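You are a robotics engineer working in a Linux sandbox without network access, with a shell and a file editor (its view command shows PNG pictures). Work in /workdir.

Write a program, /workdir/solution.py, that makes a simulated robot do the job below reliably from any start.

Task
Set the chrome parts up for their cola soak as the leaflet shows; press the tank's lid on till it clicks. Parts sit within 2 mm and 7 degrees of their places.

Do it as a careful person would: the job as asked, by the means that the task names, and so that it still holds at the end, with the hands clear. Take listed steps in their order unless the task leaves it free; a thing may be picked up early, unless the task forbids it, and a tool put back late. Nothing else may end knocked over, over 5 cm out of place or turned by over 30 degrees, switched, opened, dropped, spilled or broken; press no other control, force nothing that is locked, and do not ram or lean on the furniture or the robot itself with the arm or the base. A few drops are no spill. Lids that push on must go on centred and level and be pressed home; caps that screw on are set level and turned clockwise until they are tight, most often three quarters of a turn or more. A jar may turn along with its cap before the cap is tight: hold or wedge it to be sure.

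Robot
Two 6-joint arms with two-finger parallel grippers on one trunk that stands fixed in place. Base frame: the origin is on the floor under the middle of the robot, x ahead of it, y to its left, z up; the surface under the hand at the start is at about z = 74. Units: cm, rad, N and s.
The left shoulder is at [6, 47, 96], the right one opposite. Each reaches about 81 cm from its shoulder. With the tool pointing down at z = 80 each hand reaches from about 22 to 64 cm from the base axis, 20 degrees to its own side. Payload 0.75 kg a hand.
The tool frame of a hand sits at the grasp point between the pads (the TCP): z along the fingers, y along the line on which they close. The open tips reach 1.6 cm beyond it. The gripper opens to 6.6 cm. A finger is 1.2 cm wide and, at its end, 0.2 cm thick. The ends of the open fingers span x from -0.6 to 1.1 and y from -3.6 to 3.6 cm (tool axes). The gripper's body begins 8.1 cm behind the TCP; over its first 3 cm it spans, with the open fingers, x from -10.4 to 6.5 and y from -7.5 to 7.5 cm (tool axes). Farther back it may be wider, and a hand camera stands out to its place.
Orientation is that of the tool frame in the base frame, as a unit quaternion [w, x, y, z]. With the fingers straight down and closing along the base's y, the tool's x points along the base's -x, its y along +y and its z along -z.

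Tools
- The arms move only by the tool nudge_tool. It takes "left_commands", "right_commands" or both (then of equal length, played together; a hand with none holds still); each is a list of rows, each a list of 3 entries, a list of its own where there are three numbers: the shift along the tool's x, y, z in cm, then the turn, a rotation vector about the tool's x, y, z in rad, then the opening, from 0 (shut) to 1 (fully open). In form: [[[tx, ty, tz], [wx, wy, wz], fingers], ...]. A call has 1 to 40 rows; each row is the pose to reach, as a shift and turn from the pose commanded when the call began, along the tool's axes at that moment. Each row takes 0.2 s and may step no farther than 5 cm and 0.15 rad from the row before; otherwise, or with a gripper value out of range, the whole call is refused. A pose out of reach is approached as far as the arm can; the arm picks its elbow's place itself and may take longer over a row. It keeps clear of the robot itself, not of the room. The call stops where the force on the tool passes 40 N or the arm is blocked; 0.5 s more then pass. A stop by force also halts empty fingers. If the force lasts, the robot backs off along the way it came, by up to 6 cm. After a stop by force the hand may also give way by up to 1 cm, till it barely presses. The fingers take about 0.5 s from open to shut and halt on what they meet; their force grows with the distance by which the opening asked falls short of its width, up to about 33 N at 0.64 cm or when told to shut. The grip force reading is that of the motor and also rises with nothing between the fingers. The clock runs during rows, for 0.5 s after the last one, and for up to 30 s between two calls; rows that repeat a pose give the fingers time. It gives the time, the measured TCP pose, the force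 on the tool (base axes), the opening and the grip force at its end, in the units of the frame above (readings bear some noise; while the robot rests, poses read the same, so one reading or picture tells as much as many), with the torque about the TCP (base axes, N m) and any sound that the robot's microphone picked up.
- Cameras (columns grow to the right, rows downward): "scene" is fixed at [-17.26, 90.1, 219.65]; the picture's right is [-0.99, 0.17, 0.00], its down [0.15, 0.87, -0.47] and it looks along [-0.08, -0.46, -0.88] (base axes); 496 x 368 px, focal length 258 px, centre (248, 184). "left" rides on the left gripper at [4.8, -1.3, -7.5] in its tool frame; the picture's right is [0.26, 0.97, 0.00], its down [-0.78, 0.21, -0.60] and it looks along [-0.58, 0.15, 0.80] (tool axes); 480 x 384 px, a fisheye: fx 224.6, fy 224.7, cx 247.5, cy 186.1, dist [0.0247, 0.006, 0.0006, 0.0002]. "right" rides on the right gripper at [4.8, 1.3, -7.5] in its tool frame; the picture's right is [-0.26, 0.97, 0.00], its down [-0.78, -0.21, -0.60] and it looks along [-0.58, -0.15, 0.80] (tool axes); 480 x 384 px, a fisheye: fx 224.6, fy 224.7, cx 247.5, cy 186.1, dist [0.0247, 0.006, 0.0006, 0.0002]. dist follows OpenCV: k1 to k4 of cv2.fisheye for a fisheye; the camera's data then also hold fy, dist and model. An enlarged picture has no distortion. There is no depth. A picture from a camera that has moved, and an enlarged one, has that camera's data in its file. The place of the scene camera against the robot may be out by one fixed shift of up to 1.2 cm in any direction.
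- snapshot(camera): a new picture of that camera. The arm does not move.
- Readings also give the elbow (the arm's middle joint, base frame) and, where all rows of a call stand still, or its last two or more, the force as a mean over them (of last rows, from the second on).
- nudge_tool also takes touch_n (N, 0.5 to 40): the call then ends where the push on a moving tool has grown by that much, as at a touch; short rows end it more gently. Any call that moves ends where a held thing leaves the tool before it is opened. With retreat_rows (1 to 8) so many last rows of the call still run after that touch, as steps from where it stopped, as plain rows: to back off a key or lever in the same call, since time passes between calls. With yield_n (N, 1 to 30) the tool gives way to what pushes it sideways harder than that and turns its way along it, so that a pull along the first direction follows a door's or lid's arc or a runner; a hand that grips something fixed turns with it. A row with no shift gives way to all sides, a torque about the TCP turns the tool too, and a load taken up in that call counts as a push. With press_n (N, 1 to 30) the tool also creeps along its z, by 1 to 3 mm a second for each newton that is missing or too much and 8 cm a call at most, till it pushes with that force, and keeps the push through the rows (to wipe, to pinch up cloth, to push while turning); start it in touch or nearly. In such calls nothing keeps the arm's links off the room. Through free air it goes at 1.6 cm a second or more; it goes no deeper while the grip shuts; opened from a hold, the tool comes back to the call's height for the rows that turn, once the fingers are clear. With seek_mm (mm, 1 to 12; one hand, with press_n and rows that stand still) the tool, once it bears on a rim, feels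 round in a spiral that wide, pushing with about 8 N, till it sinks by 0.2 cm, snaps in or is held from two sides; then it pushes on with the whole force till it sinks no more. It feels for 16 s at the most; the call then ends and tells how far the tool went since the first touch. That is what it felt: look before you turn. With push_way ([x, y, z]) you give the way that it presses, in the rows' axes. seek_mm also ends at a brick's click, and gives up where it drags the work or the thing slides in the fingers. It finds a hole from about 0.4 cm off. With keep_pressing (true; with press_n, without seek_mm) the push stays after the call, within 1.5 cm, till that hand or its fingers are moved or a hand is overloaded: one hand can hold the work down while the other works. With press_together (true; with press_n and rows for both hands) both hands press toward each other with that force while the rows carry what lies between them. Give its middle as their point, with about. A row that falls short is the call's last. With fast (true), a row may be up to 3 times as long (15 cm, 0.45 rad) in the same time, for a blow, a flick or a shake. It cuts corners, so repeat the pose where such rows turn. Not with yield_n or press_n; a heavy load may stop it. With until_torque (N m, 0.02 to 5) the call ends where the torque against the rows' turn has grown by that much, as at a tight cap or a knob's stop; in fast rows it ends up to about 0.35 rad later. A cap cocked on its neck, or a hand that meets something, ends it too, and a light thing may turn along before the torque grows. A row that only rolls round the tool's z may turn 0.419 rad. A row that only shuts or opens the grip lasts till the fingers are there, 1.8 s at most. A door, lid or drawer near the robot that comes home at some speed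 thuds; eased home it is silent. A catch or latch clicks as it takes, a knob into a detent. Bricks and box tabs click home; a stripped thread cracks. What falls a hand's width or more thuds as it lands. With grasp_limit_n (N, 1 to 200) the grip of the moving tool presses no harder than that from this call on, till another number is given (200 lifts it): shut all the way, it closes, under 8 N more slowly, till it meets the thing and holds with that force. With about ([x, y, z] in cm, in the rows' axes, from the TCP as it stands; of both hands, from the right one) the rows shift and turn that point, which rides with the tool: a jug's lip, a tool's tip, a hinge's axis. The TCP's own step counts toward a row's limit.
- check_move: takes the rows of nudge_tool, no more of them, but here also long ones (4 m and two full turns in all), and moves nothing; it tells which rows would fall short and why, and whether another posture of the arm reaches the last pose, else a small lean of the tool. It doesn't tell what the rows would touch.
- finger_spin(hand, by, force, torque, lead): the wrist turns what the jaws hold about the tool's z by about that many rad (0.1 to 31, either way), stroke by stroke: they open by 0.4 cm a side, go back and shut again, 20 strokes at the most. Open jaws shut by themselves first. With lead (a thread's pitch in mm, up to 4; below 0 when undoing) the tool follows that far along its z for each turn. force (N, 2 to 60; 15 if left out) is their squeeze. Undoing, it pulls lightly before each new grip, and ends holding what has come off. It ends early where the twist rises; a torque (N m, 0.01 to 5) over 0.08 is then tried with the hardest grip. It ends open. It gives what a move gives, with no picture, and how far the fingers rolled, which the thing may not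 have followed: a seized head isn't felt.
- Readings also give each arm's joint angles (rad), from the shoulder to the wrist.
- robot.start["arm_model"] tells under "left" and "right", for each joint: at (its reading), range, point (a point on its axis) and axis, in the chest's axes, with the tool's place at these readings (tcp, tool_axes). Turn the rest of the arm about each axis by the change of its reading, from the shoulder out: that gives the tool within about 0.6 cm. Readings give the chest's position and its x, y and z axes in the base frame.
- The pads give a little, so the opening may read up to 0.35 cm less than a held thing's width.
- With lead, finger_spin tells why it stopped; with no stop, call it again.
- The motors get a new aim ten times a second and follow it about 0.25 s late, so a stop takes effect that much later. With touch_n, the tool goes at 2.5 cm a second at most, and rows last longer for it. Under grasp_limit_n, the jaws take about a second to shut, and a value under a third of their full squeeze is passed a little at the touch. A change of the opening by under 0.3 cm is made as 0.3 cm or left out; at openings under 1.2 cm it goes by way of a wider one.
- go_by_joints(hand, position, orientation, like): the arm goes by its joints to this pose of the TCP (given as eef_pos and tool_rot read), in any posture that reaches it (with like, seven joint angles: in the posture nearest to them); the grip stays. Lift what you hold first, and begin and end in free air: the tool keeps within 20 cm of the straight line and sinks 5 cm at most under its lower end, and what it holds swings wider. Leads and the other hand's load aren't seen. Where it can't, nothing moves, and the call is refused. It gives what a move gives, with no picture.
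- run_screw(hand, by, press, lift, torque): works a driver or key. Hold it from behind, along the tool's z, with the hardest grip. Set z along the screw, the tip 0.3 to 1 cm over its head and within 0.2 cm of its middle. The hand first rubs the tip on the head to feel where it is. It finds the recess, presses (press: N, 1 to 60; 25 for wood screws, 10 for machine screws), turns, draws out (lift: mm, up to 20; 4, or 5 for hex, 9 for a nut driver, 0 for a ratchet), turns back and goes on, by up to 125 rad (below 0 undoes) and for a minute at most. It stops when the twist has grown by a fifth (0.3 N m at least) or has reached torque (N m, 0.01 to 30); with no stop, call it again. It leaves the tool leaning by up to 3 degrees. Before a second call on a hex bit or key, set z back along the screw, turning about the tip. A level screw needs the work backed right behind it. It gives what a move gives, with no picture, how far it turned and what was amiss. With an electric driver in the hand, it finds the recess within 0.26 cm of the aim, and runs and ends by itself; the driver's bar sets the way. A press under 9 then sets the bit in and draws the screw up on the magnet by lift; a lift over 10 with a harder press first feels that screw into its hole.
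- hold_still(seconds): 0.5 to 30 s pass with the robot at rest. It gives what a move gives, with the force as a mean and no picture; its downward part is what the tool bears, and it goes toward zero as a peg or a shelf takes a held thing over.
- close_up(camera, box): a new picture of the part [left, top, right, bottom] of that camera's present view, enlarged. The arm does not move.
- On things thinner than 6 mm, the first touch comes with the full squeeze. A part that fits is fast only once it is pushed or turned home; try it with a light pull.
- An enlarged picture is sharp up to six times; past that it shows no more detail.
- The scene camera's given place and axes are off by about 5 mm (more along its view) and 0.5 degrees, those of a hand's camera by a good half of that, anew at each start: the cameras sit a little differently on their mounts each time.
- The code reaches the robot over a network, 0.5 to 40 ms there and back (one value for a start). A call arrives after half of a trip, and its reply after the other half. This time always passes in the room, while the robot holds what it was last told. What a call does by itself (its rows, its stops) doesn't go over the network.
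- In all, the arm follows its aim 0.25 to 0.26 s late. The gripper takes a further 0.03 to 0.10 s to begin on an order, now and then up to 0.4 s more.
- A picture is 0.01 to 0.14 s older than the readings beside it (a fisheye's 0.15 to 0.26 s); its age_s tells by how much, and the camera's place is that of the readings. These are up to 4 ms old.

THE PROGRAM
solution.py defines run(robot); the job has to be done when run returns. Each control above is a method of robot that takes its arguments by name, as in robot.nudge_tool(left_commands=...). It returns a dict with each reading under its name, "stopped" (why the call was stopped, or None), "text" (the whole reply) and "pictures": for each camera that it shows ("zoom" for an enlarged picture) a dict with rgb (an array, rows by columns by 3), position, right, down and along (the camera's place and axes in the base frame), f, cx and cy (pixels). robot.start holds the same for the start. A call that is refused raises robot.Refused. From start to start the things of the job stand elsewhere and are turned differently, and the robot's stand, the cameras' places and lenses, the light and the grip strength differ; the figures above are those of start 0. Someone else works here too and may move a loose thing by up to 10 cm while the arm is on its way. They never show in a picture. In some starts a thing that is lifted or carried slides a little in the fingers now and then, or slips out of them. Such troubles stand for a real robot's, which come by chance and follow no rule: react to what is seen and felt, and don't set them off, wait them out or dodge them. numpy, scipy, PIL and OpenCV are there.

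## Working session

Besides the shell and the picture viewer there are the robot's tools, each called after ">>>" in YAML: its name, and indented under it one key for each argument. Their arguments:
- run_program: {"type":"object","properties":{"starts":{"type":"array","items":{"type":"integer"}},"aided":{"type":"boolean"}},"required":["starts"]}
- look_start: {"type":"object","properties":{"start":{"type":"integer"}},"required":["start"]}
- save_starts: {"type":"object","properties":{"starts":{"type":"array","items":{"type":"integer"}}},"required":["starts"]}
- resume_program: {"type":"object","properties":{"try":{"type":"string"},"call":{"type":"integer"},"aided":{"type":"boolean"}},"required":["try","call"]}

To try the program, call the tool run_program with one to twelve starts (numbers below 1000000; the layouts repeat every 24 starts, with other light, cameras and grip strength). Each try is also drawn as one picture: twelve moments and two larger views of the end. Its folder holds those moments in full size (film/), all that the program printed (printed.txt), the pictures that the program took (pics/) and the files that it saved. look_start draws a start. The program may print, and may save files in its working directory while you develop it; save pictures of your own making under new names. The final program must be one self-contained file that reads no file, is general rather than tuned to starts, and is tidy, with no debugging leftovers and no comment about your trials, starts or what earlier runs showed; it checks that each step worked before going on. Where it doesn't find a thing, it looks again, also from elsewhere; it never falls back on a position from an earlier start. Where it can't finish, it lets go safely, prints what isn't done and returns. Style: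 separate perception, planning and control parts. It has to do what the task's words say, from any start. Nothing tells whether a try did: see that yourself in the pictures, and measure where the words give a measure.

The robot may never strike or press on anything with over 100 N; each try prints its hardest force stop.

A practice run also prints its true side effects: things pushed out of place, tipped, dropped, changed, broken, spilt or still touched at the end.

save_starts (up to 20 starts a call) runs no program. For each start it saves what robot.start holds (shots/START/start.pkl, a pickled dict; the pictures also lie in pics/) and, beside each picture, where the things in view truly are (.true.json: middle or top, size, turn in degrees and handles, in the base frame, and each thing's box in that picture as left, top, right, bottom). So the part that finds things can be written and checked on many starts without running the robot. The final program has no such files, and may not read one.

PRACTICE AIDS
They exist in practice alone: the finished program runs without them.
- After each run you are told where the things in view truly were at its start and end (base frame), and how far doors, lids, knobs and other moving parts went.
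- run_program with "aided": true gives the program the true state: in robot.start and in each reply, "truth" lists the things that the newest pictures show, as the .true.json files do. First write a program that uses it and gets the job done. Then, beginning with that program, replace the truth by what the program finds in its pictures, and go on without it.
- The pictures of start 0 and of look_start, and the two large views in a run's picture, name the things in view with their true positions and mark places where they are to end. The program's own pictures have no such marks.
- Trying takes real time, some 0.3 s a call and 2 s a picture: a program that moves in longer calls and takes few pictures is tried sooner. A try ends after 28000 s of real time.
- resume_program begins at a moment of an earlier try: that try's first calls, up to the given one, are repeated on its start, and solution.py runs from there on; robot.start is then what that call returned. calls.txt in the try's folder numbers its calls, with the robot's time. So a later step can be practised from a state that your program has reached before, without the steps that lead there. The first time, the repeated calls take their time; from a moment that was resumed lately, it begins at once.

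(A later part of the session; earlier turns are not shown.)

View /workdir/v/b.jpg

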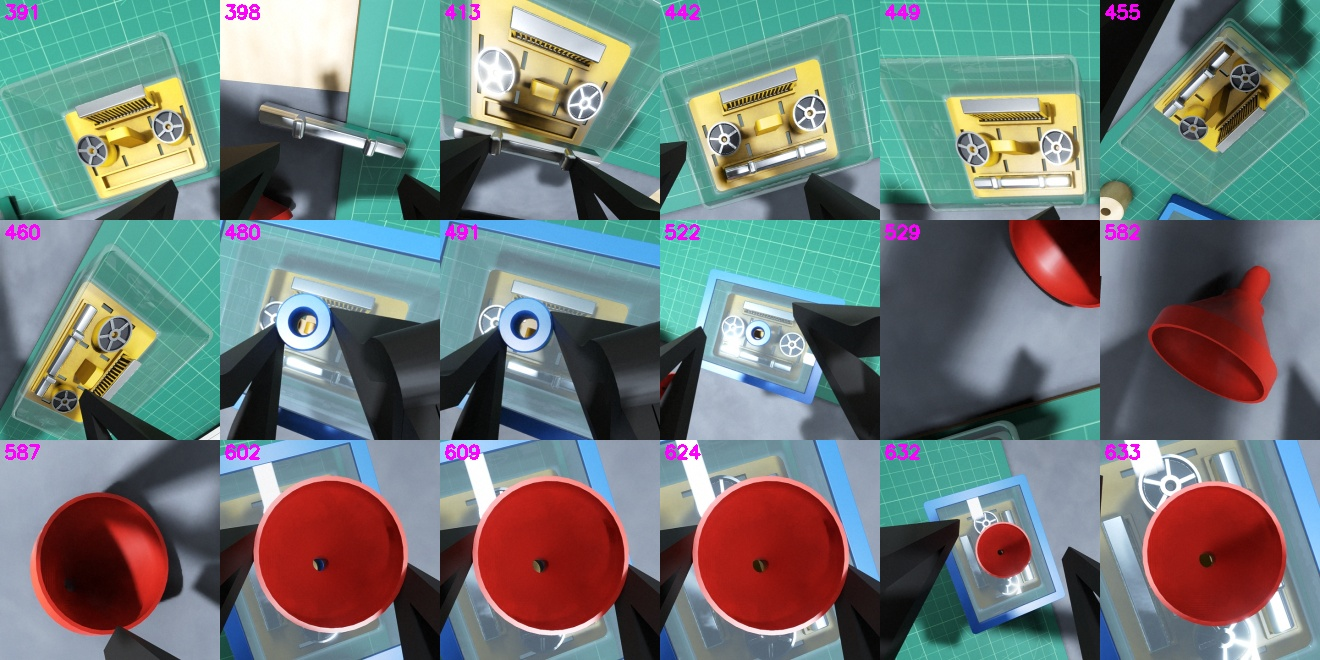

